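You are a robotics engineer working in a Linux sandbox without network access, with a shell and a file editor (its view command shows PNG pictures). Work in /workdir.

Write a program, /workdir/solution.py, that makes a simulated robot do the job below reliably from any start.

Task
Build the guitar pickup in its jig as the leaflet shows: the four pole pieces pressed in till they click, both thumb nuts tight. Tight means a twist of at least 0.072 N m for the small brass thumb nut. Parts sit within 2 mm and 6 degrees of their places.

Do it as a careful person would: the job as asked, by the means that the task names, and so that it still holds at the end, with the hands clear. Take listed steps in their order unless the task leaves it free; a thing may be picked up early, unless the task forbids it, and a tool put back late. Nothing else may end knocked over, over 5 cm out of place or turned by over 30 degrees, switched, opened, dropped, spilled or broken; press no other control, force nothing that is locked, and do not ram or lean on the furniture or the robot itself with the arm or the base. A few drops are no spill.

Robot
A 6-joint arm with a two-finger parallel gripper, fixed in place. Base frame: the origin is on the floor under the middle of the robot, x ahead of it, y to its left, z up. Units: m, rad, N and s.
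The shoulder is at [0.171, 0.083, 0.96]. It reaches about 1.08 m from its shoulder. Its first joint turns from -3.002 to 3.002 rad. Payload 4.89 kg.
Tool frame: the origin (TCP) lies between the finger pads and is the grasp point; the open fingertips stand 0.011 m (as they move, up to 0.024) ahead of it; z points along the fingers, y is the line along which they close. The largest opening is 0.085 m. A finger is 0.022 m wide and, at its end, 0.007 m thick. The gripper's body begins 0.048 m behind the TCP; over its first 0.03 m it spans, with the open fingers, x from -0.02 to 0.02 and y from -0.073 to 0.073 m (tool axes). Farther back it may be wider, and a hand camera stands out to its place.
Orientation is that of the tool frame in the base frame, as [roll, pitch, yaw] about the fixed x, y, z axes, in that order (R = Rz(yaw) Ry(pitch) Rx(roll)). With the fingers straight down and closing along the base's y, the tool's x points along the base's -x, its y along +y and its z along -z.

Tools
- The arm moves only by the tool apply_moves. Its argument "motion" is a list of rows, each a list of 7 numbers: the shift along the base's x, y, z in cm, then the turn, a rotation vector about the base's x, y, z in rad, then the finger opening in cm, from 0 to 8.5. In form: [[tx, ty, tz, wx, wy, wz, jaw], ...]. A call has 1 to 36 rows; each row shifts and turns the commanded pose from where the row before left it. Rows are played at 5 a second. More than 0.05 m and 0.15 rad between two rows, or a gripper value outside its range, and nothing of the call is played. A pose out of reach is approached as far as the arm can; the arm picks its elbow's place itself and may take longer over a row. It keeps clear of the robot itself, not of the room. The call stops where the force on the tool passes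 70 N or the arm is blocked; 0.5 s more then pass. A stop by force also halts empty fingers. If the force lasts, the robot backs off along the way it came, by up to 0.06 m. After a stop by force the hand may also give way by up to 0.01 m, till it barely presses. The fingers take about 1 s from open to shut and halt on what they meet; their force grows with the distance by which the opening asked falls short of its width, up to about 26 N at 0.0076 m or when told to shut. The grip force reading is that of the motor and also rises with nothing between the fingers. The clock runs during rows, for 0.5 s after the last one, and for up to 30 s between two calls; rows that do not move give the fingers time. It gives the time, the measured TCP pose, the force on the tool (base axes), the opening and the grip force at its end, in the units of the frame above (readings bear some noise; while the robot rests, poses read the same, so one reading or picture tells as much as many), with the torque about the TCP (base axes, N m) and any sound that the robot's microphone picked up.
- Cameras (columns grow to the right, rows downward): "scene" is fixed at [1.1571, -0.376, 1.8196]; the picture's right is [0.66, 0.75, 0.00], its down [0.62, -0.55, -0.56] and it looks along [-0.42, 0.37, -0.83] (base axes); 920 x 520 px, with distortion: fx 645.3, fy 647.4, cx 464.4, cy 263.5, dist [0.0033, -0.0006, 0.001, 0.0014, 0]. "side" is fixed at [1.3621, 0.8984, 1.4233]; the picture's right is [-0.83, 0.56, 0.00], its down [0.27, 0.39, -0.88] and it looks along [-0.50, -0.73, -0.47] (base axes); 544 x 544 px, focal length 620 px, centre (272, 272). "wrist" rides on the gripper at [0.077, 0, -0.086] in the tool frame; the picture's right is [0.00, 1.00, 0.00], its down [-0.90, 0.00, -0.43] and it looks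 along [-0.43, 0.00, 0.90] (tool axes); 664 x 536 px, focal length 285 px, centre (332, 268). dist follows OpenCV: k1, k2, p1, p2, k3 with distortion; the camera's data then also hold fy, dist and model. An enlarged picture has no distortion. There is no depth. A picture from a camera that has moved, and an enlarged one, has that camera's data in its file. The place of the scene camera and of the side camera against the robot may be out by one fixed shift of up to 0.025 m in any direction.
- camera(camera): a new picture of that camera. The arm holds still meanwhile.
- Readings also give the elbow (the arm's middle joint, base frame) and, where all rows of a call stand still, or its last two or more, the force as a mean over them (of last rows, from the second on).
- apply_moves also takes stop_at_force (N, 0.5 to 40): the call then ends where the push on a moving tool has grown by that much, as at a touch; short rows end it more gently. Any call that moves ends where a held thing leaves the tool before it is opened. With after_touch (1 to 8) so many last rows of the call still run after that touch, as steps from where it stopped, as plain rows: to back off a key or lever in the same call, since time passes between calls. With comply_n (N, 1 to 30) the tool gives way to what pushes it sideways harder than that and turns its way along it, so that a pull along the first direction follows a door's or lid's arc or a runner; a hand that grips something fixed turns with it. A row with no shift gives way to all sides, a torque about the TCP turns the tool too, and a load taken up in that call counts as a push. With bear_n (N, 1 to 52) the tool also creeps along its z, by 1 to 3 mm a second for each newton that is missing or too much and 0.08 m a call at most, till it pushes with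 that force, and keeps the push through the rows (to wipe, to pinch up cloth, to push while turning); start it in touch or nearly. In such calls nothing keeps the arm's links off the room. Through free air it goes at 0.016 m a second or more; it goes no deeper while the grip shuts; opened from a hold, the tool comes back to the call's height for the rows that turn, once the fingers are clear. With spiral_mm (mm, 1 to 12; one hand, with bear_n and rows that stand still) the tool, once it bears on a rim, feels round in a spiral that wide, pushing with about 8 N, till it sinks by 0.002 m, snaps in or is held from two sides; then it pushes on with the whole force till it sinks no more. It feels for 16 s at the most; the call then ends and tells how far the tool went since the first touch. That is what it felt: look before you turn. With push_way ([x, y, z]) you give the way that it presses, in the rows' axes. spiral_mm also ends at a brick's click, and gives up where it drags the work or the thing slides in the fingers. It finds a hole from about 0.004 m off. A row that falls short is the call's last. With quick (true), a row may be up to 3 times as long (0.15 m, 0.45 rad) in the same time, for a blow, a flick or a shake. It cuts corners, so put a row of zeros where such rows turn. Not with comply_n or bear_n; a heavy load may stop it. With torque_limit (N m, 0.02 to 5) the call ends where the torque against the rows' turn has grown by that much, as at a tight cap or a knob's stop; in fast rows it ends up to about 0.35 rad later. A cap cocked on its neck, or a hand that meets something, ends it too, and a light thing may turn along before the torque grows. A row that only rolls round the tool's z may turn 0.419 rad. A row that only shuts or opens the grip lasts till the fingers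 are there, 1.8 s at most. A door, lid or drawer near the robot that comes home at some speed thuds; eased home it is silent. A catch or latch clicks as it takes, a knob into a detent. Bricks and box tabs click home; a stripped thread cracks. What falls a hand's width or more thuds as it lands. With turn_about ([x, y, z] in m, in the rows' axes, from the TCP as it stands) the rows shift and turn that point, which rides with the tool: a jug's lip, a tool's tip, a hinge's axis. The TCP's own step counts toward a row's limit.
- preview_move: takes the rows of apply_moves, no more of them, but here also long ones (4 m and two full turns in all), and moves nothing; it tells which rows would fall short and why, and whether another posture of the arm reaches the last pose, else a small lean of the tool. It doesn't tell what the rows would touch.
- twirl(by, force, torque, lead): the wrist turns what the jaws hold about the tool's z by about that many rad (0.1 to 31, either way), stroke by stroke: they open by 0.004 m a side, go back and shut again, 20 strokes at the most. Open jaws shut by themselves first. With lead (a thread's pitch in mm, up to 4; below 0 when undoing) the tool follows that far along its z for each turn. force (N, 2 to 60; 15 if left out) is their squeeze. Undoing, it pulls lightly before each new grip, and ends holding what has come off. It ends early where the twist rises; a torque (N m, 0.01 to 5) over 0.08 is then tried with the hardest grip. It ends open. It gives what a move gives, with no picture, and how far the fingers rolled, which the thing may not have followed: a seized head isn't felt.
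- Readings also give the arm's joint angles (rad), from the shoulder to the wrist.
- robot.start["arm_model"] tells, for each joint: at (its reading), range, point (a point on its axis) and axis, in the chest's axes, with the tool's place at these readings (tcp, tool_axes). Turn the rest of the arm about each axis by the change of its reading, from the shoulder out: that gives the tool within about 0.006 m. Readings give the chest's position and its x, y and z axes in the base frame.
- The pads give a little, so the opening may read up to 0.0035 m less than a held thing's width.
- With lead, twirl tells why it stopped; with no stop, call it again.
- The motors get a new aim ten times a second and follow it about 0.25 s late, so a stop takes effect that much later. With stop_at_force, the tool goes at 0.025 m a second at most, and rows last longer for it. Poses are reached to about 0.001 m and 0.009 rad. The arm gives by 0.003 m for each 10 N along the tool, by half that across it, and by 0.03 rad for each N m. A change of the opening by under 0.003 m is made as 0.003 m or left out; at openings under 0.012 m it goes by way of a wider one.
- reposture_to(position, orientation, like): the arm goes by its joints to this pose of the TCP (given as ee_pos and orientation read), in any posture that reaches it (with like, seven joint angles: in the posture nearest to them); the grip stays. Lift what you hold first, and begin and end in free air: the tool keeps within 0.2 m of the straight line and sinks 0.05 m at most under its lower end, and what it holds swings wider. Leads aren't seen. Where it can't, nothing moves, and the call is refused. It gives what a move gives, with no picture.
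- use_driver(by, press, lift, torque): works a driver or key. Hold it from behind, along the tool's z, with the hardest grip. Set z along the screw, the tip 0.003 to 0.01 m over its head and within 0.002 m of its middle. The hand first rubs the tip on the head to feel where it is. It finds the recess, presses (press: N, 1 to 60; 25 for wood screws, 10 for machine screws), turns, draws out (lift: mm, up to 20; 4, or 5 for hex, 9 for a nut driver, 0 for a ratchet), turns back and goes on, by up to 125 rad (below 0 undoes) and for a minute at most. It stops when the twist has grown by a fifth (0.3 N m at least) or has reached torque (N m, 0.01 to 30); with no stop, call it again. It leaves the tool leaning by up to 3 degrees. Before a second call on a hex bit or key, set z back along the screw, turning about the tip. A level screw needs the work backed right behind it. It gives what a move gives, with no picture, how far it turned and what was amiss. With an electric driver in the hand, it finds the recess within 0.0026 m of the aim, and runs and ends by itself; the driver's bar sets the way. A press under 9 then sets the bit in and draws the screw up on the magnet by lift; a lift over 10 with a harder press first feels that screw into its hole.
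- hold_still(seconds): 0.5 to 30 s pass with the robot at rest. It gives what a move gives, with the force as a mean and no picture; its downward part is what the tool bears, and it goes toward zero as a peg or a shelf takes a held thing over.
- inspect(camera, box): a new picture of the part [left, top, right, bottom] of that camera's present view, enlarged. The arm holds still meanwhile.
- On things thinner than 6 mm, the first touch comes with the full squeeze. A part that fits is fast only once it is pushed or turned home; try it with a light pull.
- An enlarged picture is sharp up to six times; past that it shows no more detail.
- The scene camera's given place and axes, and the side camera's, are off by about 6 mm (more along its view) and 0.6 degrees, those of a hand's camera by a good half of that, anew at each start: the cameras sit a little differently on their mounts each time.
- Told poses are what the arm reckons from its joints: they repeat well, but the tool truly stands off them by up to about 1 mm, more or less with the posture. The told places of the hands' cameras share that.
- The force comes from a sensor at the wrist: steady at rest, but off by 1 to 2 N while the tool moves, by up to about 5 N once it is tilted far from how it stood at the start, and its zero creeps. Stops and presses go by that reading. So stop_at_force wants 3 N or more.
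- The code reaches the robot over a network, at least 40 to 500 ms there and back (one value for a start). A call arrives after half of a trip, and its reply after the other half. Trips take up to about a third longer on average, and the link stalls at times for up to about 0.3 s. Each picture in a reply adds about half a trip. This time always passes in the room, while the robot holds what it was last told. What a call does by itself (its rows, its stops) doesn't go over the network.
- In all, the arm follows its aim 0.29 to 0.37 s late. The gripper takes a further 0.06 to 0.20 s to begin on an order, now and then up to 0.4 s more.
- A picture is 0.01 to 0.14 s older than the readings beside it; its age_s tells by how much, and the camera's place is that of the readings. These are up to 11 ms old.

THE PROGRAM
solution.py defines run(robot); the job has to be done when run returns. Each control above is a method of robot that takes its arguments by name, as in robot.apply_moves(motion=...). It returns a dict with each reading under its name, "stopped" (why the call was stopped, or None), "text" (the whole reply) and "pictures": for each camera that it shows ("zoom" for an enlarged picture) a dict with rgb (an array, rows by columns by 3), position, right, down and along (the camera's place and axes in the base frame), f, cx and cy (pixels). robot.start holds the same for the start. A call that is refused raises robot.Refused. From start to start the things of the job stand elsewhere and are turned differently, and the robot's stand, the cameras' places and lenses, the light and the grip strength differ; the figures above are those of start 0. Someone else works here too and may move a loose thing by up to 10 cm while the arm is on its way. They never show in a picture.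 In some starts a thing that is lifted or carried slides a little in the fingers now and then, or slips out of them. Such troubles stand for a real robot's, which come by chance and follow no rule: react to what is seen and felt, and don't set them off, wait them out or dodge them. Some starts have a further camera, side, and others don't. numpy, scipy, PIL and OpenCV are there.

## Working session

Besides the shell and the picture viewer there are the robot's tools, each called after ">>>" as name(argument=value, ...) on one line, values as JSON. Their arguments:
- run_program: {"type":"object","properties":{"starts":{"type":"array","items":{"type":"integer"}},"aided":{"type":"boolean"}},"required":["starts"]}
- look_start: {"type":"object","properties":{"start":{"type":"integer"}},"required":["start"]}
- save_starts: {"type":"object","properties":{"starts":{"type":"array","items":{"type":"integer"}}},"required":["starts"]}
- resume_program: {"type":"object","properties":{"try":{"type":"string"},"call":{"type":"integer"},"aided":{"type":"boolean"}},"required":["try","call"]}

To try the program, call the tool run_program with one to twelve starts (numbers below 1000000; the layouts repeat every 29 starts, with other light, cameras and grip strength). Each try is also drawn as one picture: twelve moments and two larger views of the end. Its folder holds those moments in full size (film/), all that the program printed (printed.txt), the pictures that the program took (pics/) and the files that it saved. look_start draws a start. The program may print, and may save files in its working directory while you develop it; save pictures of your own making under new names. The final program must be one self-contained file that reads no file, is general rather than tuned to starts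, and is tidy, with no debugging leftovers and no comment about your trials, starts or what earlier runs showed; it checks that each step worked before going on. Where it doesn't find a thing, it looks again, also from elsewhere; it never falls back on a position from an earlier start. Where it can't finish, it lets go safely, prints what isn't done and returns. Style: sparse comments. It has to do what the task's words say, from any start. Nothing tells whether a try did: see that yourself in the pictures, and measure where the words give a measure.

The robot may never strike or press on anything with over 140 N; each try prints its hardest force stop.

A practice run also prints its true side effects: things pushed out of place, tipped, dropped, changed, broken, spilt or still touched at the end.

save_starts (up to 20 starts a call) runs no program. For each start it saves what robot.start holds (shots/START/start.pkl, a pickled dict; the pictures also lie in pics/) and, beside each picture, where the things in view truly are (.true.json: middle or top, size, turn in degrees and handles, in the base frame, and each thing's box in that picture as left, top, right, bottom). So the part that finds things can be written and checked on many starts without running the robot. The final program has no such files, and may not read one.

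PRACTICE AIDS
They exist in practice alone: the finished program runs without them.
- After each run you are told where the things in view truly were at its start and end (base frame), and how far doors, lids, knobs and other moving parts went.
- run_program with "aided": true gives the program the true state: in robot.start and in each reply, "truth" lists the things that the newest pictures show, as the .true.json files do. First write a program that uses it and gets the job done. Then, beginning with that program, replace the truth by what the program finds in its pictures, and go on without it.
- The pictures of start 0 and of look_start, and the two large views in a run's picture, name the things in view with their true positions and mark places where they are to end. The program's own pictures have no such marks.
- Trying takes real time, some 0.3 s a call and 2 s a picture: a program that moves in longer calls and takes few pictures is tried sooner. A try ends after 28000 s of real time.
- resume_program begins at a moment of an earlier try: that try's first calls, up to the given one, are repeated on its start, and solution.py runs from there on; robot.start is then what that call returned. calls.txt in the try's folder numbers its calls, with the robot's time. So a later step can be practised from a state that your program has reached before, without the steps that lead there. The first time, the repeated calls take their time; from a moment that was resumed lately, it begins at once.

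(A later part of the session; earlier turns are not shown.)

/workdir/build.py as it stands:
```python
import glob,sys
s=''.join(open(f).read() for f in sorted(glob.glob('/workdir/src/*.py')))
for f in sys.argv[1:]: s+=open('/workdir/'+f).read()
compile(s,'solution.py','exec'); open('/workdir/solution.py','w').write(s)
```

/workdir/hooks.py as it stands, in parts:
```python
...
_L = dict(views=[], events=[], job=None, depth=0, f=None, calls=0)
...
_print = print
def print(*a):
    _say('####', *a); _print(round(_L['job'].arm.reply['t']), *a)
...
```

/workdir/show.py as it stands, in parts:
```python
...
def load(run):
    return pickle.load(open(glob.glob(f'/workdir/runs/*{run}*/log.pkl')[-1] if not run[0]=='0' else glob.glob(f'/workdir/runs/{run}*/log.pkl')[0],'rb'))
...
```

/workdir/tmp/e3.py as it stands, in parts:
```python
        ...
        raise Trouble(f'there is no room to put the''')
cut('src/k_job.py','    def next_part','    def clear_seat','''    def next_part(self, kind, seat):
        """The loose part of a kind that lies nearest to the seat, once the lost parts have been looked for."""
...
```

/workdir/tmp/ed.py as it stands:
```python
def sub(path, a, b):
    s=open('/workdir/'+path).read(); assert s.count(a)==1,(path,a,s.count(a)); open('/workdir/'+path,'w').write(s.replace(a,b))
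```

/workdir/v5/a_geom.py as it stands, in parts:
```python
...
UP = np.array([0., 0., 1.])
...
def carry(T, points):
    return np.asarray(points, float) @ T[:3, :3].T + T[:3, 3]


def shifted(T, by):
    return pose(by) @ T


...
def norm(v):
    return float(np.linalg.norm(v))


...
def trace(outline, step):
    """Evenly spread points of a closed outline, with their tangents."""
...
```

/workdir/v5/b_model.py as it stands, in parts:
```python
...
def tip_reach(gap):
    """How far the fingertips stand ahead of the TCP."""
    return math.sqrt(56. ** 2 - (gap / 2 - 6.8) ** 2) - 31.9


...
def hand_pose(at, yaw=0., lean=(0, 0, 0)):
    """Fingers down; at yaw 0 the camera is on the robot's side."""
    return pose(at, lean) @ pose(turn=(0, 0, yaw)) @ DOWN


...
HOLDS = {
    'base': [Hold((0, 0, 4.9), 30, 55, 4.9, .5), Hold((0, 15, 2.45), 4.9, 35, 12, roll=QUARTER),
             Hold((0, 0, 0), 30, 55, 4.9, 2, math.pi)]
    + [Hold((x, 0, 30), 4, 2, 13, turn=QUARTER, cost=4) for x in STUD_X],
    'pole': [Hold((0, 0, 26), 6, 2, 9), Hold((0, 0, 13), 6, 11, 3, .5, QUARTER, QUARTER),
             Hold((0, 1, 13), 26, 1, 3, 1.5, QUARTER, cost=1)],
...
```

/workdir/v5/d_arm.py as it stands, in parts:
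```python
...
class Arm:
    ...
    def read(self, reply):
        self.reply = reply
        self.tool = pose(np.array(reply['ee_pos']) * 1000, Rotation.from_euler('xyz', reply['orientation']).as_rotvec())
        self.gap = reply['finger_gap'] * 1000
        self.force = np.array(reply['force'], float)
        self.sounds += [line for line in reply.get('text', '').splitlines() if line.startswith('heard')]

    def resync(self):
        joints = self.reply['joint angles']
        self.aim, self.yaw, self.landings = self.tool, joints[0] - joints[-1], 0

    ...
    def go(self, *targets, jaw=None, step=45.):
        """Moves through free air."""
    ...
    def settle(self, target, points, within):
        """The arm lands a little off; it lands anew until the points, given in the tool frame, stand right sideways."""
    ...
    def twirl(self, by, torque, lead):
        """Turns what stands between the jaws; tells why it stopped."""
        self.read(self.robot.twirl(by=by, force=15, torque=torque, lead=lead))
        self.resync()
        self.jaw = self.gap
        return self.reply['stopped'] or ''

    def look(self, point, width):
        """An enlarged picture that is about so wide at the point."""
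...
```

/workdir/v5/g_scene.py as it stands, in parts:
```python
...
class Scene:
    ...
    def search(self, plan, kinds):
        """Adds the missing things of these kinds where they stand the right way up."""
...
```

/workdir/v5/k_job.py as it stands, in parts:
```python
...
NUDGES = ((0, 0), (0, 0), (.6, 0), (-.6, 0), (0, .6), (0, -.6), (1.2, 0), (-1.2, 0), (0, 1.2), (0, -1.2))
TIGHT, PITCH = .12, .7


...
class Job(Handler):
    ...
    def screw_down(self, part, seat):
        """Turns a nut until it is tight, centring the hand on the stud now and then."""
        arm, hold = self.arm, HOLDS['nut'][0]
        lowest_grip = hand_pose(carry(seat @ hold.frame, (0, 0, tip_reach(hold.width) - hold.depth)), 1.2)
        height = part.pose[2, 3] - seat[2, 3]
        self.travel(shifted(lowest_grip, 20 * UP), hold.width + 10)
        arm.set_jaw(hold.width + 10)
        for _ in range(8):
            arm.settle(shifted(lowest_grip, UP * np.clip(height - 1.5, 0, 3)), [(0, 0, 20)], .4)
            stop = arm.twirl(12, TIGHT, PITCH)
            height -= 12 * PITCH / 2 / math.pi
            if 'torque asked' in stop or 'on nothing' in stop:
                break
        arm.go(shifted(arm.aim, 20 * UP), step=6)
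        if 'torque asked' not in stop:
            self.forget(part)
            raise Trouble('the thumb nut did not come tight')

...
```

```bash
cd /workdir; grep -h "TEXT" runs/030_start335/trace.txt | cut -c1-900 | head -2; cat > tmp/nutang.py <<'EOF'
import pickle,glob,sys,numpy as np,re
for d in sorted(sum([glob.glob('/workdir/runs/%s_start*'%r) for r in sys.argv[1:]],[])):
    try: D=pickle.load(open(d+'/log.pkl','rb'))
    except Exception as e: continue
    V=D['views']; out=[]
    tr=open(d+'/trace.txt').read().splitlines()
    for i,l in enumerate(tr):
        if '> screw_down' in l:
            n=int(l.split()[1][1:]); v=V[n-1]
            m=re.findall(r'\(([-\d.]+) ([-\d.]+) ',l); seat=np.array(m[-1],float)
            def nut(v):
                T=[t for t in v['truth'] or [] if 'nut' in t['name'] and np.linalg.norm(np.array(t['centre'][:2])*1000-seat)<6]
                return T[0] if T else None
            a=nut(v); b=None
            for w in V[n:n+2]:
                b=b or nut(w)
            rolled=0; st=[]
            for l2 in tr[i+1:]:
                if '> screw_down' in l2 or '> confirm' in l2: break
                if ' twirl (' in l2:
                    rolled+=float(re.search(r'rolled: ([-\d.]+)',l2).group(1)); st.append(re.search(r'strokes: (\d+)',l2).group(1))
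            if a and b: out.append('d=%4.0f rolled-37.7=%4.0f (%s)'%((a['yaw']-b['yaw']+180)%360-180, np.degrees(rolled)-2160, ''.join(st)))
    print(d[-12:],' | '.join(out))
EOF
python tmp/nutang.py 024 025 027 028 029 030
```

```text
 977.1 v163   TEXT t: 977.1 | ee_pos: [0.9097, 0.015, 0.9209] | orientation: [-3.136, 0.004, 2.738] | force: [1.0, 0.1, -0.7] | mean force: [1.04, 0.1, -0.78] | moment: [-0.04, 0.17, 0.01] | finger_gap: 0.0236 | finger_force: 0.0 | joint angles: [-0.138, 0.963, 0.0, 0.709, 1.674, 1.578, 0.265] | elbow: [0.407, -0.0411, 1.2029] | chest position: [0.0, -0.0, 0.9603] | chest axes: [[1.0, 0.0, 0.0], [0.0, 1.0, 0.0], [0.0, 0.0, 1.0]] | fingers rolled: 2.269 | strokes: 3 | stopped: the twist at the wrist rose to the torque asked for
1405.7 v201   TEXT t: 1405.7 | ee_pos: [0.9118, 0.1135, 0.9211] | orientation: [-3.14, -0.003, 2.85] | force: [0.4, 0.2, -0.3] | mean force: [0.48, 0.19, -0.4] | moment: [-0.03, 0.08, -0.01] | finger_gap: 0.0228 | finger_force: 0.0 | joint angles: [-0.024, 1.004, 0.0, 0.63, 1.63, 1.571, 0.267] | elbow: [0.419, -0.002, 1.188] | chest position: [0.0, -0.0, 0.9603] | chest axes: [[1.0, 0.0, 0.0], [0.0, 1.0, 0.0], [0.0, 0.0, 1.0]] | fingers rolled: 2.234 | strokes: 3 | stopped: the twist at the wrist rose to the torque asked for
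024_start100 d=  18 rolled-37.7=   6 (5553) | d=  25 rolled-37.7=   4 (5553)
024_start103 d=  18 rolled-37.7=   8 (5553) | d=  17 rolled-37.7=   5 (5553)
024_start104 d=  11 rolled-37.7=   8 (5553) | d=  21 rolled-37.7=  29 (5553)
024_start126 d=   9 rolled-37.7=  11 (5553) | d=  18 rolled-37.7=  11 (5553)
/024_start93 d=  24 rolled-37.7=  30 (5553) | d=  22 rolled-37.7=  10 (5553)
/024_start96 d=  20 rolled-37.7=   8 (5553) | d=  26 rolled-37.7=   8 (5553)
025_start117 d=  19 rolled-37.7=   8 (5553) | d=  18 rolled-37.7=   6 (5553)
025_start118 
025_start119 d=  20 rolled-37.7=  13 (5553) | d=   6 rolled-37.7=-2159 (2) | d=  28 rolled-37.7=   6 (5553)
025_start120 d=  13 rolled-37.7=  11 (5553) | d=  25 rolled-37.7=   8 (5553)
025_start121 
025_start123 
027_start184 
027_start190 d=  21 rolled-37.7=   8 (5553) | d=  20 rolled-37.7=   6 (5553)
027_start193 d=  25 rolled-37.7=  12 (5553) | d=  19 rolled-37.7=   9 (5553)
027_start194 
027_start197 d=  17 rolled-37.7=   9 (5553) | d=  26 rolled-37.7=   9 (5553)
027_start199 d=  21 rolled-37.7=  31 (5553) | d=  18 rolled-37.7=   8 (5553)
028_start300 d=  16 rolled-37.7=  11 (5553) | d=  31 rolled-37.7=  10 (5553)
028_start301 d=  14 rolled-37.7=  11 (5553) | d=  17 rolled-37.7=  10 (5553)
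028_start303 d=  13 rolled-37.7=  11 (5553) | d=   9 rolled-37.7=  14 (5553)
028_start309 d=  15 rolled-37.7=  10 (5553) | d=  17 rolled-37.7=  28 (5553)
028_start310 d=  20 rolled-37.7=  11 (5553) | d=  20 rolled-37.7=  33 (5553)
028_start313 d=  14 rolled-37.7= -14 (5553) | d=  14 rolled-37.7=  11 (5553)
028_start315 d=  14 rolled-37.7=  19 (5554) | d=  17 rolled-37.7=  38 (5553)
028_start316 d=  21 rolled-37.7=   6 (5553) | d=  19 rolled-37.7=   6 (5553)
028_start317 d=  20 rolled-37.7=  34 (5553) | d=  14 rolled-37.7=  34 (5553)
028_start318 d=  17 rolled-37.7=   9 (5553) | d=  19 rolled-37.7=  29 (5553)
029_start322 d=  10 rolled-37.7=   7 (5553) | d=  26 rolled-37.7=   5 (5553)
029_start335 d=  19 rolled-37.7=  34 (5553) | d=  20 rolled-37.7=  32 (5553)
029_start340 d=  20 rolled-37.7=  30 (5553) | d=  19 rolled-37.7=   7 (5553)
030_start322 d=   7 rolled-37.7=   7 (5553) | d=  21 rolled-37.7=   5 (5553)
030_start335 d=  19 rolled-37.7=  34 (5553) | d=  19 rolled-37.7=  32 (5553)
```

```bash
cd /workdir && cat > x_torque.py <<'EOF'


# ==== how far can a nut be tightened
_sd0 = Job.screw_down
_T = dict(n=0)
def _sd1(self, part, seat):
    _sd0(self, part, seat)
    arm, hold = self.arm, HOLDS['nut'][0]
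    first = _T['n'] % 2 == 0; _T['n'] += 1
    def grip(yaw): return hand_pose(carry(seat @ hold.frame, (0, 0, tip_reach(hold.width) - hold.depth)), yaw)
    arm.go(shifted(grip(1.2), 20 * UP), jaw=hold.width + 10)
    def angle():
        arm.look(carry(seat, (0, 0, 10)), 60)
        T = [t for t in _L.get('truth') or [] if 'nut' in t['name'] and norm(np.array(t['centre'][:2]) * 1000 - seat[:2, 3]) < 5]
        return T[0]['yaw'] if T else None
    def stroke(limit, force, by):
        arm.settle(grip(1.2), [(0, 0, 20)], .4); t = arm.reply['t']
        r = arm.robot.twirl(by=by, force=force, torque=limit, lead=PITCH); arm.read(r); arm.resync(); arm.jaw = arm.gap
        return '%s/%s: %s r%s n%s %.0fs a%s %s' % (limit, force, (r['stopped'] or '-').replace('the twist at the wrist rose to the torque asked for', 'OK'), r['fingers rolled'], r['strokes'], r['t'] - t, angle(), [s for s in arm.sounds])
    arm.go(grip(1.2))
    out = ['a%s' % angle()]
    if first:
        out += [stroke(limit, 15, 1.5) for limit in (.12, .12, .14, .16, .2, .25, .35, .5)]
    else:
        out += [stroke(limit, 60, .6) for limit in (.15, .15, .2, .2, .3, .3)]
    _print('TWIST', ' | '.join(out))
    arm.go(shifted(arm.aim, 20 * UP), step=6)
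Job.screw_down = _sd1
_run2 = run
def run(robot):
    _T['n'] = 0
    _run2(robot)
EOF
python build.py hooks.py x_torque.py; python - <<'EOF'
import pickle,glob
s=pickle.load(open(sorted(glob.glob('/workdir/shots/*/start.pkl'))[0],'rb')); print(list(s.keys()))
EOF
```

```text
['stopped', 'text', 't', 'ee_pos', 'orientation', 'force', 'moment', 'finger_gap', 'finger_force', 'joint angles', 'elbow', 'chest position', 'chest axes', 'pictures', 'arm_model']
```

>>> run_program(starts=[335,322], aided=true)

```text
start 335: the program ran to its end; ended at 1460 s after 659 calls; force stops 0; side effects: none; picture: runs/031_start335/film.png
truly, at the start (base frame, m): studded base plate middle [0.826, 0.241, 0.886], turned -149.0 degrees; copper coil middle [0.856, 0.248, 0.865], turned -93.0 degrees; red fibre plate middle [0.948, 0.049, 0.869], turned 65.0 degrees; cream pickup cover middle [0.952, 0.22, 0.871], turned 41.0 degrees; wooden mounting ring middle [0.796, -0.099, 0.868], turned -84.0 degrees; steel pole piece middle [0.8, 0.119, 0.877], turned -90.0 degrees; steel pole piece middle [0.8, 0.083, 0.877], turned -90.0 degrees; steel pole piece middle [0.8, 0.047, 0.877], turned -90.0 degrees; steel pole piece middle [0.8, 0.011, 0.877], turned -90.0 degrees; small brass thumb nut middle [0.844, 0.121, 0.867], turned 105.0 degrees; small brass thumb nut middle [0.906, -0.21, 0.867], turned -1.0 degrees
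truly, at the end (base frame, m): studded base plate middle [0.91, 0.065, 0.883], turned -91.0 degrees; copper coil middle [0.91, 0.065, 0.878], turned -90.0 degrees; red fibre plate middle [0.91, 0.066, 0.885], turned 90.0 degrees; cream pickup cover middle [0.91, 0.065, 0.884], turned 89.0 degrees; wooden mounting ring middle [0.91, 0.065, 0.887], turned -91.0 degrees; steel pole piece middle [0.91, 0.073, 0.882], turned -15.0 degrees; steel pole piece middle [0.91, 0.058, 0.882], turned -16.0 degrees; steel pole piece middle [0.91, 0.088, 0.882], turned -41.0 degrees; steel pole piece middle [0.91, 0.043, 0.882], turned -15.0 degrees; small brass thumb nut middle [0.909, 0.015, 0.897], turned 146.0 degrees; small brass thumb nut middle [0.911, 0.115, 0.897], turned 54.0 degrees; cross-head screwdriver middle [1.1, -0.027, 0.872], turned 10.0 degrees; outer bass tuning key middle [1.013, -0.234, 0.896], turned to 0.0 degrees (shut 0.0, open 360.0); inner bass tuning key middle [1.027, -0.282, 0.896], turned to 0.0 degrees (shut 0.0, open 360.0); outer treble tuning key middle [1.093, -0.212, 0.896], turned to -0.0 degrees (shut 0.0, open 360.0); tin face plate middle [1.08, 0.24, 0.86], turned -88.0 degrees
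truly, parts that move: outer bass tuning key turns from 0 (shut) to 360 (open) degrees: 0 at the start, 0 to 0 on the way, 0 at the end; outer bass string post turns from 0 (shut) to 360 (open) degrees: 0 at the start, 0 to 0 on the way, 0 at the end; outer treble string post turns from 0 (shut) to 360 (open) degrees: -0 at the start, -0 to -0 on the way, -0 at the end; outer treble tuning key turns from 0 (shut) to 360 (open) degrees: -0 at the start, -0 to -0 on the way, -0 at the end; inner bass tuning key turns from 0 (shut) to 360 (open) degrees: 0 at the start, 0 to 0 on the way, 0 at the end; inner treble tuning key turns from 0 (shut) to 360 (open) degrees: -0 at the start, -0 to -0 on the way, -0 at the end
195 Trying again: the part slipped out of the fingers
348 Trying again: the part slipped out of the fingers
TWIST a151.0 | 0.12/15: OK r0.82 n2 16s a151.0 [] | 0.12/15: OK r0.82 n2 16s a150.0 [] | 0.14/15: OK r0.977 n2 16s a150.0 [] | 0.16/15: OK r0.977 n2 16s a150.0 [] | 0.2/15: - r1.501 n2 9s a148.0 [] | 0.25/15: - r1.501 n2 9s a147.0 [] | 0.35/15: - r1.501 n2 9s a147.0 [] | 0.5/15: - r1.501 n2 8s a146.0 []
TWIST a59.0 | 0.15/60: OK r0.122 n2 14s a57.0 [] | 0.15/60: OK r0.262 n2 14s a56.0 [] | 0.2/60: - r0.593 n1 7s a55.0 [] | 0.2/60: - r0.593 n1 7s a55.0 [] | 0.3/60: - r0.593 n1 7s a54.0 [] | 0.3/60: - r0.593 n1 7s a54.0 []
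1456 The pickup is built.
cpu 58 views 192 calls 468

start 322: the program ran to its end; ended at 1484 s after 648 calls; force stops 0; side effects: none; picture: runs/031_start322/film.png
truly, at the start (base frame, m): studded base plate middle [0.744, 0.194, 0.884], turned 98.0 degrees; copper coil middle [0.823, 0.215, 0.865], turned 93.0 degrees; red fibre plate middle [0.827, 0.108, 0.871], turned 125.0 degrees; cream pickup cover middle [0.899, 0.222, 0.871], turned 106.0 degrees; wooden mounting ring middle [0.72, -0.114, 0.871], turned -94.0 degrees; steel pole piece middle [0.75, 0.119, 0.877], turned -90.0 degrees; steel pole piece middle [0.75, 0.083, 0.877], turned -90.0 degrees; steel pole piece middle [0.75, 0.047, 0.877], turned -90.0 degrees; steel pole piece middle [0.75, 0.011, 0.877], turned -90.0 degrees; small brass thumb nut middle [0.78, -0.181, 0.867], turned -99.0 degrees; small brass thumb nut middle [0.796, 0.009, 0.867], turned -158.0 degrees
truly, at the end (base frame, m): studded base plate middle [0.86, 0.064, 0.883], turned 89.0 degrees; copper coil middle [0.861, 0.064, 0.878], turned 90.0 degrees; red fibre plate middle [0.861, 0.064, 0.885], turned 89.0 degrees; cream pickup cover middle [0.861, 0.064, 0.884], turned 89.0 degrees; wooden mounting ring middle [0.861, 0.064, 0.887], turned -91.0 degrees; steel pole piece middle [0.86, 0.072, 0.882], turned 163.0 degrees; steel pole piece middle [0.86, 0.087, 0.882], turned -16.0 degrees; small brass thumb nut middle [0.861, 0.114, 0.897], turned -97.0 degrees; small brass thumb nut middle [0.859, 0.014, 0.897], turned -124.0 degrees; cross-head screwdriver middle [1.05, -0.027, 0.872], turned 10.0 degrees; outer bass tuning key middle [0.963, -0.234, 0.896], turned to 0.0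 degrees (shut 0.0, open 360.0); inner bass tuning key middle [0.977, -0.282, 0.896], turned to 0.0 degrees (shut 0.0, open 360.0); outer treble tuning key middle [1.043, -0.211, 0.896], turned to -0.0 degrees (shut 0.0, open 360.0); tin face plate middle [1.03, 0.24, 0.86], turned -88.0 degrees
truly, parts that move: outer bass tuning key turns from 0 (shut) to 360 (open) degrees: 0 at the start, 0 to 0 on the way, 0 at the end; inner bass tuning key turns from 0 (shut) to 360 (open) degrees: 0 at the start, 0 to 0 on the way, 0 at the end; outer bass string post turns from 0 (shut) to 360 (open) degrees: 0 at the start, 0 to 0 on the way, 0 at the end; inner bass string post turns from 0 (shut) to 360 (open) degrees: 0 at the start, 0 to 0 on the way, 0 at the end; outer treble string post turns from 0 (shut) to 360 (open) degrees: -0 at the start, -0 to -0 on the way, -0 at the end; outer treble tuning key turns from 0 (shut) to 360 (open) degrees: -0 at the start, -0 to -0 on the way, -0 at the end; inner treble tuning key turns from 0 (shut) to 360 (open) degrees: -0 at the start, -0 to -0 on the way, -0 at the end
305 Trying again: the part slipped out of the fingers
720 Trying again: the part slipped out of the fingers
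TWIST a-83.0 | 0.12/15: OK r0.017 n2 13s a-85.0 [] | 0.12/15: OK r0.14 n2 12s a-86.0 [] | 0.14/15: OK r0.14 n2 13s a-90.0 [] | 0.16/15: OK r0.14 n2 13s a-97.0 [] | 0.2/15: OK r0.908 n2 16s a-105.0 [] | 0.25/15: OK r0.75 n2 15s a-118.0 [] | 0.35/15: - r1.501 n2 9s a-122.0 [] | 0.5/15: - r1.501 n2 9s a-124.0 []
TWIST a-51.0 | 0.15/60: OK r0.122 n2 15s a-56.0 [] | 0.15/60: OK r0.384 n2 15s a-68.0 [] | 0.2/60: OK r0.122 n2 14s a-89.0 [] | 0.2/60: OK r0.262 n2 15s a-93.0 [] | 0.3/60: - r0.593 n1 7s a-95.0 [] | 0.3/60: - r0.593 n1 7s a-97.0 []
1480 The pickup is built.
cpu 94 views 190 calls 459
```

```bash
cd /workdir && python - <<'EOF'
import sys; sys.path.insert(0,'tmp')
from ed import sub
p='src/k_job.py'
sub(p,"TIGHT, PITCH = .12, .7\n","""
# The twists asked for while a nut is run down (the last ones allow for a weak grip), and for a last pull.
TWISTS, LAST_TWIST, PITCH = (.12,) * 5 + (.095,) * 2, .15, .7
""")
sub(p,"""        for _ in range(8):
            arm.settle(shifted(lowest_grip, UP * np.clip(height - 1.5, 0, 3)), [(0, 0, 20)], .4)
            stop = arm.twirl(12, TIGHT, PITCH)
            height -= 12 * PITCH / 2 / math.pi
            if 'torque asked' in stop or 'on nothing' in stop:
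                break
        arm.go(shifted(arm.aim, 20 * UP), step=6)
        if 'torque asked' not in stop:
""","""        for twist in TWISTS:
            arm.settle(shifted(lowest_grip, UP * np.clip(height - 1.5, 0, 3)), [(0, 0, 20)], .4)
            stop = arm.twirl(12, twist, PITCH)
            height -= 12 * PITCH / 2 / math.pi
            if 'torque asked' in stop or 'on nothing' in stop:
                break
        tight = 'torque asked' in stop
        if tight:
            arm.settle(lowest_grip, [(0, 0, 20)], .4)
            arm.twirl(1, LAST_TWIST, PITCH)
        arm.go(shifted(arm.aim, 20 * UP), step=6)
        if not tight:
""")
EOF
sed -i "s/^KINDS = .*/KINDS = ('base', 'cover', 'coil')/; s/^P_DROP, P_TILT, MAX_DROPS = .*/P_DROP, P_TILT, MAX_DROPS = .85, .9, 3/" x_slip.py; python build.py hooks.py x_slip.py
```

```text
(no output)
```

>>> run_program(starts=[348,350,352,353,355,356,357,360], aided=true)

```text
start 348: the program ran to its end; ended at 1221 s after 518 calls; force stops 0; side effects: none; picture: runs/032_start348/film.png
truly, at the start (base frame, m): studded base plate middle [0.814, 0.177, 0.875], turned 89.0 degrees; copper coil middle [0.723, 0.175, 0.865], turned -7.0 degrees; red fibre plate middle [0.851, -0.103, 0.868], turned 58.0 degrees; cream pickup cover middle [0.906, 0.199, 0.871], turned 46.0 degrees; wooden mounting ring middle [0.721, -0.118, 0.871], turned -90.0 degrees; steel pole piece middle [0.75, 0.119, 0.877], turned -90.0 degrees; steel pole piece middle [0.75, 0.083, 0.877], turned -90.0 degrees; steel pole piece middle [0.75, 0.047, 0.877], turned -90.0 degrees; steel pole piece middle [0.75, 0.011, 0.877], turned -90.0 degrees; small brass thumb nut middle [0.835, -0.213, 0.867], turned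 -14.0 degrees; small brass thumb nut middle [0.801, -0.248, 0.867], turned 121.0 degrees
truly, at the end (base frame, m): studded base plate middle [0.86, 0.065, 0.883], turned 90.0 degrees; copper coil middle [0.86, 0.065, 0.878], turned 90.0 degrees; red fibre plate middle [0.859, 0.065, 0.885], turned 90.0 degrees; cream pickup cover middle [0.953, 0.08, 0.871], turned 127.0 degrees; wooden mounting ring middle [0.721, -0.118, 0.871], turned -90.0 degrees; steel pole piece middle [0.86, 0.073, 0.882], turned -10.0 degrees; steel pole piece middle [0.86, 0.058, 0.882], turned -15.0 degrees; steel pole piece middle [0.86, 0.043, 0.882], turned -15.0 degrees; steel pole piece middle [0.86, 0.088, 0.882], turned -15.0 degrees; small brass thumb nut middle [0.835, -0.213, 0.867], turned -14.0 degrees; small brass thumb nut middle [0.801, -0.248, 0.867], turned 121.0 degrees; cross-head screwdriver middle [1.05, -0.027, 0.872], turned 10.0 degrees; outer bass tuning key middle [0.964, -0.234, 0.896], turned to -0.0 degrees (shut 0.0, open 360.0); outer bass string post middle [0.991, -0.226, 0.923], turned to -0.0 degrees (shut 0.0, open 360.0); outer treble string post middle [1.016, -0.219, 0.923], turned to 0.0 degrees (shut 0.0, open 360.0); inner bass tuning key middle [0.977, -0.282, 0.896], turned to -0.0 degrees (shut 0.0, open 360.0)
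truly, parts that move: outer bass tuning key turns from 0 (shut) to 360 (open) degrees: -0 at the start, -0 to -0 on the way, -0 at the end; outer bass string post turns from 0 (shut) to 360 (open) degrees: -0 at the start, -0 to -0 on the way, -0 at the end; inner bass tuning key turns from 0 (shut) to 360 (open) degrees: -0 at the start, -0 to -0 on the way, -0 at the end; outer treble string post turns from 0 (shut) to 360 (open) degrees: 0 at the start, 0 to 0 on the way, 0 at the end; inner bass string post turns from 0 (shut) to 360 (open) degrees: -0 at the start, -0 to -0 on the way, -0 at the end; inner treble string post turns from 0 (shut) to 360 (open) degrees: 0 at the start, 0 to 0 on the way, 0 at the end; outer treble tuning key turns from 0 (shut) to 360 (open) degrees: 0 at the start, 0 to 0 on the way, 0 at the end
251 Trying again: the part slipped out of the fingers
412 DROP coil
412 Trying again: dropped
550 DROP cover
550 Trying again: dropped
1202 Stopped: the cover was not found. Not fitted: cover, mounting ring, thumb nut, thumb nut
cpu 798 views 193 calls 326

start 350: the program ran to its end; ended at 1138 s after 566 calls; force stops 0; side effects: none; picture: runs/032_start350/film.png
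truly, at the start (base frame, m): studded base plate middle [0.597, 0.216, 0.875], turned -91.0 degrees; copper coil middle [0.694, 0.231, 0.865], turned -92.0 degrees; red fibre plate middle [0.771, 0.002, 0.874], turned 92.0 degrees; cream pickup cover middle [0.781, 0.221, 0.871], turned -46.0 degrees; wooden mounting ring middle [0.648, -0.117, 0.871], turned -88.0 degrees; steel pole piece middle [0.65, 0.119, 0.877], turned -90.0 degrees; steel pole piece middle [0.65, 0.083, 0.877], turned -90.0 degrees; steel pole piece middle [0.65, 0.047, 0.877], turned -90.0 degrees; steel pole piece middle [0.65, 0.011, 0.877], turned -90.0 degrees; small brass thumb nut middle [0.698, 0.048, 0.867], turned 166.0 degrees; small brass thumb nut middle [0.789, -0.134, 0.867], turned 74.0 degrees
truly, at the end (base frame, m): studded base plate middle [0.761, 0.065, 0.883], turned 90.0 degrees; copper coil middle [0.761, 0.065, 0.878], turned 90.0 degrees; red fibre plate middle [0.761, 0.065, 0.885], turned -90.0 degrees; cream pickup cover middle [0.761, 0.065, 0.884], turned -90.0 degrees; wooden mounting ring middle [0.761, 0.065, 0.887], turned -90.0 degrees; steel pole piece middle [0.761, 0.072, 0.882], turned -14.0 degrees; steel pole piece middle [0.761, 0.057, 0.882], turned -15.0 degrees; steel pole piece middle [0.761, 0.087, 0.882], turned -15.0 degrees; small brass thumb nut middle [0.761, 0.015, 0.897], turned -146.0 degrees; small brass thumb nut middle [0.761, 0.115, 0.897], turned 126.0 degrees; cross-head screwdriver middle [0.95, -0.027, 0.872], turned 10.0 degrees; outer bass tuning key middle [0.864, -0.234, 0.896], turned to 0.0 degrees (shut 0.0, open 360.0); inner bass tuning key middle [0.877, -0.282, 0.896], turned to 0.0 degrees (shut 0.0, open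 360.0); outer treble tuning key middle [0.943, -0.211, 0.896], turned to -0.0 degrees (shut 0.0, open 360.0); inner bass string post middle [0.905, -0.274, 0.923], turned to 0.0 degrees (shut 0.0, open 360.0); inner treble string post middle [0.93, -0.267, 0.923], turned to -0.0 degrees (shut 0.0, open 360.0)
truly, parts that move: outer bass tuning key turns from 0 (shut) to 360 (open) degrees: 0 at the start, 0 to 0 on the way, 0 at the end; inner bass string post turns from 0 (shut) to 360 (open) degrees: 0 at the start, 0 to 0 on the way, 0 at the end; inner bass tuning key turns from 0 (shut) to 360 (open) degrees: 0 at the start, 0 to 0 on the way, 0 at the end; inner treble string post turns from 0 (shut) to 360 (open) degrees: -0 at the start, -0 to -0 on the way, -0 at the end; outer treble tuning key turns from 0 (shut) to 360 (open) degrees: -0 at the start, -0 to -0 on the way, -0 at the end; outer bass string post turns from 0 (shut) to 360 (open) degrees: 0 at the start, 0 to 0 on the way, 0 at the end; outer treble string post turns from 0 (shut) to 360 (open) degrees: -0 at the start, -0 to -0 on the way, -0 at the end
135 DROP base
135 Trying again: dropped
439 DROP coil
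439 Trying again: dropped
532 Trying again: the part slipped out of the fingers
1134 The pickup is built.
cpu 105 views 163 calls 404

start 352: the program ran to its end; ended at 1742 s after 670 calls; force stops 0; side effects: none; picture: runs/032_start352/film.png
truly, at the start (base frame, m): studded base plate middle [0.723, 0.189, 0.88], turned -176.0 degrees; copper coil middle [0.763, 0.258, 0.865], turned 94.0 degrees; red fibre plate middle [0.793, 0.035, 0.873], turned -141.0 degrees; cream pickup cover middle [0.843, 0.229, 0.871], turned -79.0 degrees; wooden mounting ring middle [0.705, -0.158, 0.869], turned -80.0 degrees; steel pole piece middle [0.7, 0.119, 0.877], turned -90.0 degrees; steel pole piece middle [0.7, 0.083, 0.877], turned -90.0 degrees; steel pole piece middle [0.7, 0.047, 0.877], turned -90.0 degrees; steel pole piece middle [0.7, 0.011, 0.877], turned -90.0 degrees; small brass thumb nut middle [0.825, -0.186, 0.867], turned 94.0 degrees; small brass thumb nut middle [0.648, 0.01, 0.867], turned 28.0 degrees
truly, at the end (base frame, m): studded base plate middle [0.811, 0.066, 0.883], turned 90.0 degrees; copper coil middle [0.811, 0.066, 0.878], turned 90.0 degrees; red fibre plate middle [0.81, 0.066, 0.885], turned -90.0 degrees; cream pickup cover middle [0.913, 0.054, 0.871], turned -111.0 degrees; wooden mounting ring middle [0.705, -0.158, 0.869], turned -80.0 degrees; steel pole piece middle [0.811, 0.073, 0.882], turned -15.0 degrees; steel pole piece middle [0.811, 0.058, 0.882], turned -15.0 degrees; steel pole piece middle [0.811, 0.043, 0.882], turned -15.0 degrees; steel pole piece middle [0.811, 0.088, 0.882], turned -15.0 degrees; small brass thumb nut middle [0.825, -0.186, 0.867], turned 94.0 degrees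; small brass thumb nut middle [0.648, 0.01, 0.867], turned 28.0 degrees; cross-head screwdriver middle [1.0, -0.027, 0.872], turned 10.0 degrees; outer bass tuning key middle [0.914, -0.234, 0.896], turned to -0.0 degrees (shut 0.0, open 360.0); inner bass tuning key middle [0.927, -0.282, 0.896], turned to -0.0 degrees (shut 0.0, open 360.0); outer treble tuning key middle [0.993, -0.211, 0.896], turned to 0.0 degrees (shut 0.0, open 360.0); tin face plate middle [0.98, 0.24, 0.86], turned -88.0 degrees
truly, parts that move: outer bass tuning key turns from 0 (shut) to 360 (open) degrees: -0 at the start, -0 to -0 on the way, -0 at the end; inner bass tuning key turns from 0 (shut) to 360 (open) degrees: -0 at the start, -0 to -0 on the way, -0 at the end; outer treble tuning key turns from 0 (shut) to 360 (open) degrees: 0 at the start, 0 to 0 on the way, 0 at the end; inner treble tuning key turns from 0 (shut) to 360 (open) degrees: 0 at the start, 0 to 0 on the way, 0 at the end; outer bass string post turns from 0 (shut) to 360 (open) degrees: -0 at the start, -0 to -0 on the way, -0 at the end; inner bass string post turns from 0 (shut) to 360 (open) degrees: -0 at the start, -0 to -0 on the way, -0 at the end; outer treble string post turns from 0 (shut) to 360 (open) degrees: 0 at the start, 0 to 0 on the way, 0 at the end; inner treble string post turns from 0 (shut) to 360 (open) degrees: 0 at the start, 0 to 0 on the way, 0 at the end
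174 DROP base
174 Trying again: dropped
625 DROP cover
625 Trying again: dropped
745 Trying again: the cover has moved
958 Trying again: the cover has moved
1067 Trying again: the cover has moved
1189 Trying again: the cover has moved
1282 Trying again: the fingers missed the cover
1475 Trying again: the fingers missed the cover
1560 Trying again: the cover has moved
1644 Trying again: the cover has moved
1736 Trying again: the fingers missed the cover
1736 Stopped: the cover could not be fitted. Not fitted: cover, mounting ring, thumb nut, thumb nut
cpu 784 views 245 calls 426

start 353: the program ran to its end; ended at 1509 s after 618 calls; force stops 0; side effects: none; picture: runs/032_start353/film.png
truly, at the start (base frame, m): studded base plate middle [0.693, 0.085, 0.881], turned 71.0 degrees; copper coil middle [0.804, -0.084, 0.865], turned 101.0 degrees; red fibre plate middle [0.802, -0.253, 0.871], turned -85.0 degrees; cream pickup cover middle [0.874, -0.227, 0.871], turned 72.0 degrees; wooden mounting ring middle [0.735, -0.25, 0.872], turned -90.0 degrees; steel pole piece middle [0.75, -0.031, 0.877], turned -90.0 degrees; steel pole piece middle [0.75, -0.067, 0.877], turned -90.0 degrees; steel pole piece middle [0.75, -0.103, 0.877], turned -90.0 degrees; steel pole piece middle [0.75, -0.139, 0.877], turned -90.0 degrees; small brass thumb nut middle [0.69, -0.015, 0.867], turned 135.0 degrees; small brass thumb nut middle [0.792, -0.163, 0.867], turned -114.0 degrees
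truly, at the end (base frame, m): studded base plate middle [0.86, -0.085, 0.883], turned 90.0 degrees; copper coil middle [0.86, -0.085, 0.878], turned 91.0 degrees; red fibre plate middle [0.86, -0.085, 0.885], turned -89.0 degrees; cream pickup cover middle [0.86, -0.085, 0.884], turned -90.0 degrees; wooden mounting ring middle [0.86, -0.086, 0.887], turned -89.0 degrees; steel pole piece middle [0.86, -0.063, 0.882], turned -19.0 degrees; steel pole piece middle [0.86, -0.078, 0.882], turned -14.0 degrees; small brass thumb nut middle [0.86, -0.035, 0.897], turned -177.0 degrees; small brass thumb nut middle [0.861, -0.135, 0.897], turned -52.0 degrees; cross-head screwdriver middle [1.05, -0.177, 0.872], turned 10.0 degrees; outer bass tuning key middle [0.964, -0.384, 0.896], turned to 0.0 degrees (shut 0.0, open 360.0); inner bass tuning key middle [0.977, -0.432, 0.896], turned to 0.0 degrees (shut 0.0, open 360.0); outer treble tuning key middle [1.043, -0.361, 0.896], turned to -0.0 degrees (shut 0.0, open 360.0); tin face plate middle [1.03, 0.09, 0.86], turned -88.0 degrees
truly, parts that move: outer bass tuning key turns from 0 (shut) to 360 (open) degrees: 0 at the start, 0 to 0 on the way, 0 at the end; outer bass string post turns from 0 (shut) to 360 (open) degrees: 0 at the start, 0 to 0 on the way, 0 at the end; outer treble string post turns from 0 (shut) to 360 (open) degrees: -0 at the start, -0 to -0 on the way, -0 at the end; inner bass tuning key turns from 0 (shut) to 360 (open) degrees: 0 at the start, 0 to 0 on the way, 0 at the end; outer treble tuning key turns from 0 (shut) to 360 (open) degrees: -0 at the start, -0 to -0 on the way, -0 at the end; inner treble tuning key turns from 0 (shut) to 360 (open) degrees: -0 at the start, -0 to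 -0 on the way, -0 at the end
132 DROP base
132 Trying again: dropped
386 Trying again: the pole piece is no longer where it was
719 DROP cover
719 Trying again: dropped
983 Trying again: the thumb nut is no longer where it was
1504 The pickup is built.
cpu 207 views 191 calls 428

start 355: the program ran to its end; ended at 1243 s after 559 calls; force stops 0; side effects: none; picture: runs/032_start355/film.png
truly, at the start (base frame, m): studded base plate middle [0.696, 0.146, 0.884], turned 82.0 degrees; copper coil middle [0.797, 0.174, 0.865], turned -115.0 degrees; red fibre plate middle [0.829, -0.07, 0.869], turned 145.0 degrees; cream pickup cover middle [0.646, 0.016, 0.871], turned 97.0 degrees; wooden mounting ring middle [0.673, -0.165, 0.871], turned -90.0 degrees; steel pole piece middle [0.7, 0.069, 0.877], turned -90.0 degrees; steel pole piece middle [0.7, 0.033, 0.877], turned -90.0 degrees; steel pole piece middle [0.7, -0.003, 0.877], turned -90.0 degrees; steel pole piece middle [0.7, -0.039, 0.877], turned -90.0 degrees; small brass thumb nut middle [0.753, 0.0, 0.867], turned -19.0 degrees; small brass thumb nut middle [0.855, 0.114, 0.867], turned 1.0 degrees
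truly, at the end (base frame, m): studded base plate middle [0.81, 0.014, 0.883], turned 90.0 degrees; copper coil middle [0.811, 0.015, 0.878], turned -89.0 degrees; red fibre plate middle [0.811, 0.014, 0.885], turned -90.0 degrees; cream pickup cover middle [0.811, 0.015, 0.884], turned -90.0 degrees; wooden mounting ring middle [0.811, 0.015, 0.887], turned -90.0 degrees; steel pole piece middle [0.81, 0.022, 0.882], turned -15.0 degrees; steel pole piece middle [0.81, 0.007, 0.882], turned -14.0 degrees; steel pole piece middle [0.81, 0.037, 0.882], turned -15.0 degrees; small brass thumb nut middle [0.811, -0.036, 0.897], turned 50.0 degrees; small brass thumb nut middle [0.81, 0.064, 0.897], turned 50.0 degrees; cross-head screwdriver middle [1.0, -0.077, 0.872], turned 10.0 degrees; outer bass tuning key middle [0.913, -0.284, 0.896], turned to 0.0 degrees (shut 0.0, open 360.0); outer bass string post middle [0.941, -0.276, 0.923], turned to 0.0 degrees (shut 0.0, open 360.0); outer treble string post middle [0.966, -0.269, 0.923], turned to -0.0 degrees (shut 0.0, open 360.0); inner bass tuning key middle [0.927, -0.332, 0.896], turned to 0.0 degrees (shut 0.0, open 360.0); outer treble tuning key middle [0.993, -0.261, 0.896], turned to -0.0 degrees (shut 0.0, open 360.0)
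truly, parts that move: outer bass string post turns from 0 (shut) to 360 (open) degrees: 0 at the start, 0 to 0 on the way, 0 at the end; outer bass tuning key turns from 0 (shut) to 360 (open) degrees: 0 at the start, 0 to 0 on the way, 0 at the end; outer treble string post turns from 0 (shut) to 360 (open) degrees: -0 at the start, -0 to -0 on the way, -0 at the end; inner bass string post turns from 0 (shut) to 360 (open) degrees: 0 at the start, 0 to 0 on the way, 0 at the end; inner bass tuning key turns from 0 (shut) to 360 (open) degrees: 0 at the start, 0 to 0 on the way, 0 at the end; outer treble tuning key turns from 0 (shut) to 360 (open) degrees: -0 at the start, -0 to -0 on the way, -0 at the end
98 Trying again: the fibre plate has moved
397 DROP coil
397 Trying again: dropped
542 DROP cover
542 Trying again: dropped
1239 The pickup is built.
cpu 128 views 160 calls 400

start 356: the program ran to its end; ended at 1193 s after 591 calls; force stops 0; side effects: none; picture: runs/032_start356/film.png
truly, at the start (base frame, m): studded base plate middle [0.685, 0.144, 0.884], turned 35.0 degrees; copper coil middle [0.777, 0.169, 0.865], turned -98.0 degrees; red fibre plate middle [0.818, -0.062, 0.871], turned 109.0 degrees; cream pickup cover middle [0.845, 0.167, 0.871], turned -67.0 degrees; wooden mounting ring middle [0.699, -0.161, 0.868], turned -89.0 degrees; steel pole piece middle [0.7, 0.069, 0.877], turned -90.0 degrees; steel pole piece middle [0.7, 0.033, 0.877], turned -90.0 degrees; steel pole piece middle [0.7, -0.003, 0.877], turned -90.0 degrees; steel pole piece middle [0.7, -0.039, 0.877], turned -90.0 degrees; small brass thumb nut middle [0.636, -0.053, 0.867], turned -49.0 degrees; small brass thumb nut middle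 [0.746, -0.026, 0.867], turned -81.0 degrees; pickup leaflet middle [0.773, 0.465, 0.993], turned -91.0 degrees
truly, at the end (base frame, m): studded base plate middle [0.81, 0.014, 0.883], turned 90.0 degrees; copper coil middle [0.81, 0.015, 0.878], turned -89.0 degrees; red fibre plate middle [0.81, 0.014, 0.885], turned -89.0 degrees; cream pickup cover middle [0.81, 0.014, 0.884], turned -89.0 degrees; wooden mounting ring middle [0.81, 0.014, 0.887], turned -89.0 degrees; steel pole piece middle [0.81, 0.022, 0.882], turned -15.0 degrees; steel pole piece middle [0.81, 0.007, 0.882], turned -15.0 degrees; steel pole piece middle [0.81, -0.008, 0.882], turned -15.0 degrees; steel pole piece middle [0.81, 0.037, 0.882], turned -15.0 degrees; small brass thumb nut middle [0.81, 0.064, 0.897], turned 6.0 degrees; small brass thumb nut middle [0.811, -0.036, 0.897], turned -46.0 degrees; cross-head screwdriver middle [1.0, -0.077, 0.872], turned 10.0 degrees; outer bass tuning key middle [0.913, -0.284, 0.896], turned to -0.0 degrees (shut 0.0, open 360.0); inner bass tuning key middle [0.927, -0.332, 0.896], turned to -0.0 degrees (shut 0.0, open 360.0); outer treble tuning key middle [0.993, -0.261, 0.896], turned to 0.0 degrees (shut 0.0, open 360.0); tin face plate middle [0.98, 0.19, 0.86], turned -88.0 degrees
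truly, parts that move: outer bass tuning key turns from 0 (shut) to 360 (open) degrees: -0 at the start, -0 to -0 on the way, -0 at the end; inner bass tuning key turns from 0 (shut) to 360 (open) degrees: -0 at the start, -0 to -0 on the way, -0 at the end; outer treble tuning key turns from 0 (shut) to 360 (open) degrees: 0 at the start, 0 to 0 on the way, 0 at the end; inner treble tuning key turns from 0 (shut) to 360 (open) degrees: 0 at the start, 0 to 0 on the way, 0 at the end; outer bass string post turns from 0 (shut) to 360 (open) degrees: -0 at the start, -0 to -0 on the way, -0 at the end; outer treble string post turns from 0 (shut) to 360 (open) degrees: 0 at the start, 0 to 0 on the way, 0 at the end; inner bass string post turns from 0 (shut) to 360 (open) degrees: -0 at the start, -0 to -0 on the way, -0 at the end
412 DROP coil
412 Trying again: dropped
588 DROP cover
588 Trying again: dropped
697 Trying again: the part slipped out of the fingers
1189 The pickup is built.
cpu 116 views 161 calls 431

start 357: the program ran to its end; ended at 1461 s after 706 calls; force stops 0; side effects: none; picture: runs/032_start357/film.png
truly, at the start (base frame, m): studded base plate middle [0.967, -0.135, 0.875], turned 81.0 degrees; copper coil middle [0.85, 0.12, 0.865], turned -84.0 degrees; red fibre plate middle [0.886, 0.017, 0.873], turned 59.0 degrees; cream pickup cover middle [0.961, 0.133, 0.871], turned 162.0 degrees; wooden mounting ring middle [0.781, -0.216, 0.872], turned -90.0 degrees; steel pole piece middle [0.8, 0.019, 0.877], turned -90.0 degrees; steel pole piece middle [0.8, -0.017, 0.877], turned -90.0 degrees; steel pole piece middle [0.8, -0.053, 0.877], turned -90.0 degrees; steel pole piece middle [0.8, -0.089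, 0.877], turned -90.0 degrees; small brass thumb nut middle [0.849, -0.079, 0.867], turned -75.0 degrees; small brass thumb nut middle [0.851, -0.121, 0.867], turned -58.0 degrees; pickup leaflet middle [0.855, 0.42, 0.993], turned -95.0 degrees
truly, at the end (base frame, m): studded base plate middle [0.911, -0.035, 0.883], turned 90.0 degrees; copper coil middle [0.911, -0.036, 0.878], turned -90.0 degrees; red fibre plate middle [0.911, -0.035, 0.885], turned 90.0 degrees; cream pickup cover middle [0.911, -0.035, 0.884], turned -90.0 degrees; wooden mounting ring middle [0.911, -0.036, 0.887], turned -90.0 degrees; steel pole piece middle [0.911, -0.028, 0.882], turned -15.0 degrees; steel pole piece middle [0.911, -0.013, 0.882], turned -16.0 degrees; small brass thumb nut middle [0.911, -0.085, 0.897], turned -29.0 degrees; small brass thumb nut middle [0.911, 0.015, 0.897], turned -12.0 degrees; cross-head screwdriver middle [1.1, -0.127, 0.872], turned 10.0 degrees; outer bass tuning key middle [1.013, -0.334, 0.896], turned to 0.0 degrees (shut 0.0, open 360.0); inner bass tuning key middle [1.027, -0.382, 0.896], turned to 0.0 degrees (shut 0.0, open 360.0); outer treble tuning key middle [1.093, -0.312, 0.896], turned to -0.0 degrees (shut 0.0, open 360.0); tin face plate middle [1.074, 0.128, 0.86], turned -86.0 degrees
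truly, parts that move: outer bass tuning key turns from 0 (shut) to 360 (open) degrees: 0 at the start, 0 to 0 on the way, 0 at the end; inner bass tuning key turns from 0 (shut) to 360 (open) degrees: 0 at the start, 0 to 0 on the way, 0 at the end; outer bass string post turns from 0 (shut) to 360 (open) degrees: 0 at the start, 0 to 0 on the way, 0 at the end; inner bass string post turns from 0 (shut) to 360 (open) degrees: 0 at the start, 0 to 0 on the way, 0 at the end; outer treble tuning key turns from 0 (shut) to 360 (open) degrees: -0 at the start, -0 to -0 on the way, -0 at the end; inner treble tuning key turns from 0 (shut) to 360 (open) degrees: -0 at the start, -0 to -0 on the way, -0 at the end
98 Trying again: the part slipped out of the fingers
343 Trying again: the part slipped out of the fingers
441 DROP coil
441 Trying again: dropped
655 Trying again: the part slipped out of the fingers
718 Trying again: the part slipped out of the fingers
753 Trying again: a finger met something beside the part
1457 The pickup is built.
cpu 321 views 220 calls 487

start 360: the program ran to its end; ended at 1236 s after 656 calls; force stops 0; side effects: none; picture: runs/032_start360/film.png
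truly, at the start (base frame, m): studded base plate middle [0.688, -0.073, 0.875], turned 82.0 degrees; copper coil middle [0.81, 0.077, 0.865], turned 119.0 degrees; red fibre plate middle [0.887, -0.145, 0.871], turned -77.0 degrees; cream pickup cover middle [0.901, 0.059, 0.871], turned 83.0 degrees; wooden mounting ring middle [0.704, -0.282, 0.869], turned -88.0 degrees; steel pole piece middle [0.75, -0.031, 0.877], turned -90.0 degrees; steel pole piece middle [0.75, -0.067, 0.877], turned -90.0 degrees; steel pole piece middle [0.75, -0.103, 0.877], turned -90.0 degrees; steel pole piece middle [0.75, -0.139, 0.877], turned -90.0 degrees; small brass thumb nut middle [0.9, -0.278, 0.867], turned -96.0 degrees; small brass thumb nut middle [0.812, -0.172, 0.867], turned -170.0 degrees
truly, at the end (base frame, m): studded base plate middle [0.861, -0.086, 0.883], turned 90.0 degrees; copper coil middle [0.861, -0.086, 0.878], turned 90.0 degrees; red fibre plate middle [0.861, -0.086, 0.885], turned -90.0 degrees; cream pickup cover middle [0.861, -0.086, 0.884], turned 90.0 degrees; wooden mounting ring middle [0.861, -0.086, 0.887], turned -90.0 degrees; steel pole piece middle [0.861, -0.078, 0.882], turned -20.0 degrees; steel pole piece middle [0.861, -0.093, 0.882], turned -15.0 degrees; steel pole piece middle [0.861, -0.063, 0.882], turned -15.0 degrees; small brass thumb nut middle [0.861, -0.036, 0.897], turned -61.0 degrees; small brass thumb nut middle [0.861, -0.136, 0.897], turned -123.0 degrees; cross-head screwdriver middle [1.05, -0.177, 0.872], turned 10.0 degrees; outer bass tuning key middle [0.963, -0.384, 0.896], turned to 0.0 degrees (shut 0.0, open 360.0); outer bass string post middle [0.991, -0.376, 0.923], turned to 0.0 degrees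 (shut 0.0, open 360.0); outer treble string post middle [1.016, -0.369, 0.923], turned to -0.0 degrees (shut 0.0, open 360.0); inner bass tuning key middle [0.977, -0.432, 0.896], turned to 0.0 degrees (shut 0.0, open 360.0); outer treble tuning key middle [1.043, -0.361, 0.896], turned to -0.0 degrees (shut 0.0, open 360.0)
truly, parts that move: outer bass string post turns from 0 (shut) to 360 (open) degrees: 0 at the start, 0 to 0 on the way, 0 at the end; outer bass tuning key turns from 0 (shut) to 360 (open) degrees: 0 at the start, 0 to 0 on the way, 0 at the end; outer treble string post turns from 0 (shut) to 360 (open) degrees: -0 at the start, -0 to -0 on the way, -0 at the end; inner bass string post turns from 0 (shut) to 360 (open) degrees: 0 at the start, 0 to 0 on the way, 0 at the end; inner bass tuning key turns from 0 (shut) to 360 (open) degrees: 0 at the start, 0 to 0 on the way, 0 at the end; outer treble tuning key turns from 0 (shut) to 360 (open) degrees: -0 at the start, -0 to -0 on the way, -0 at the end
134 DROP base
134 Trying again: dropped
210 Trying again: the part slipped out of the fingers
354 Trying again: the part slipped out of the fingers
491 DROP coil
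491 Trying again: dropped
612 DROP cover
612 Trying again: dropped
1232 The pickup is built.
cpu 136 views 197 calls 460
```

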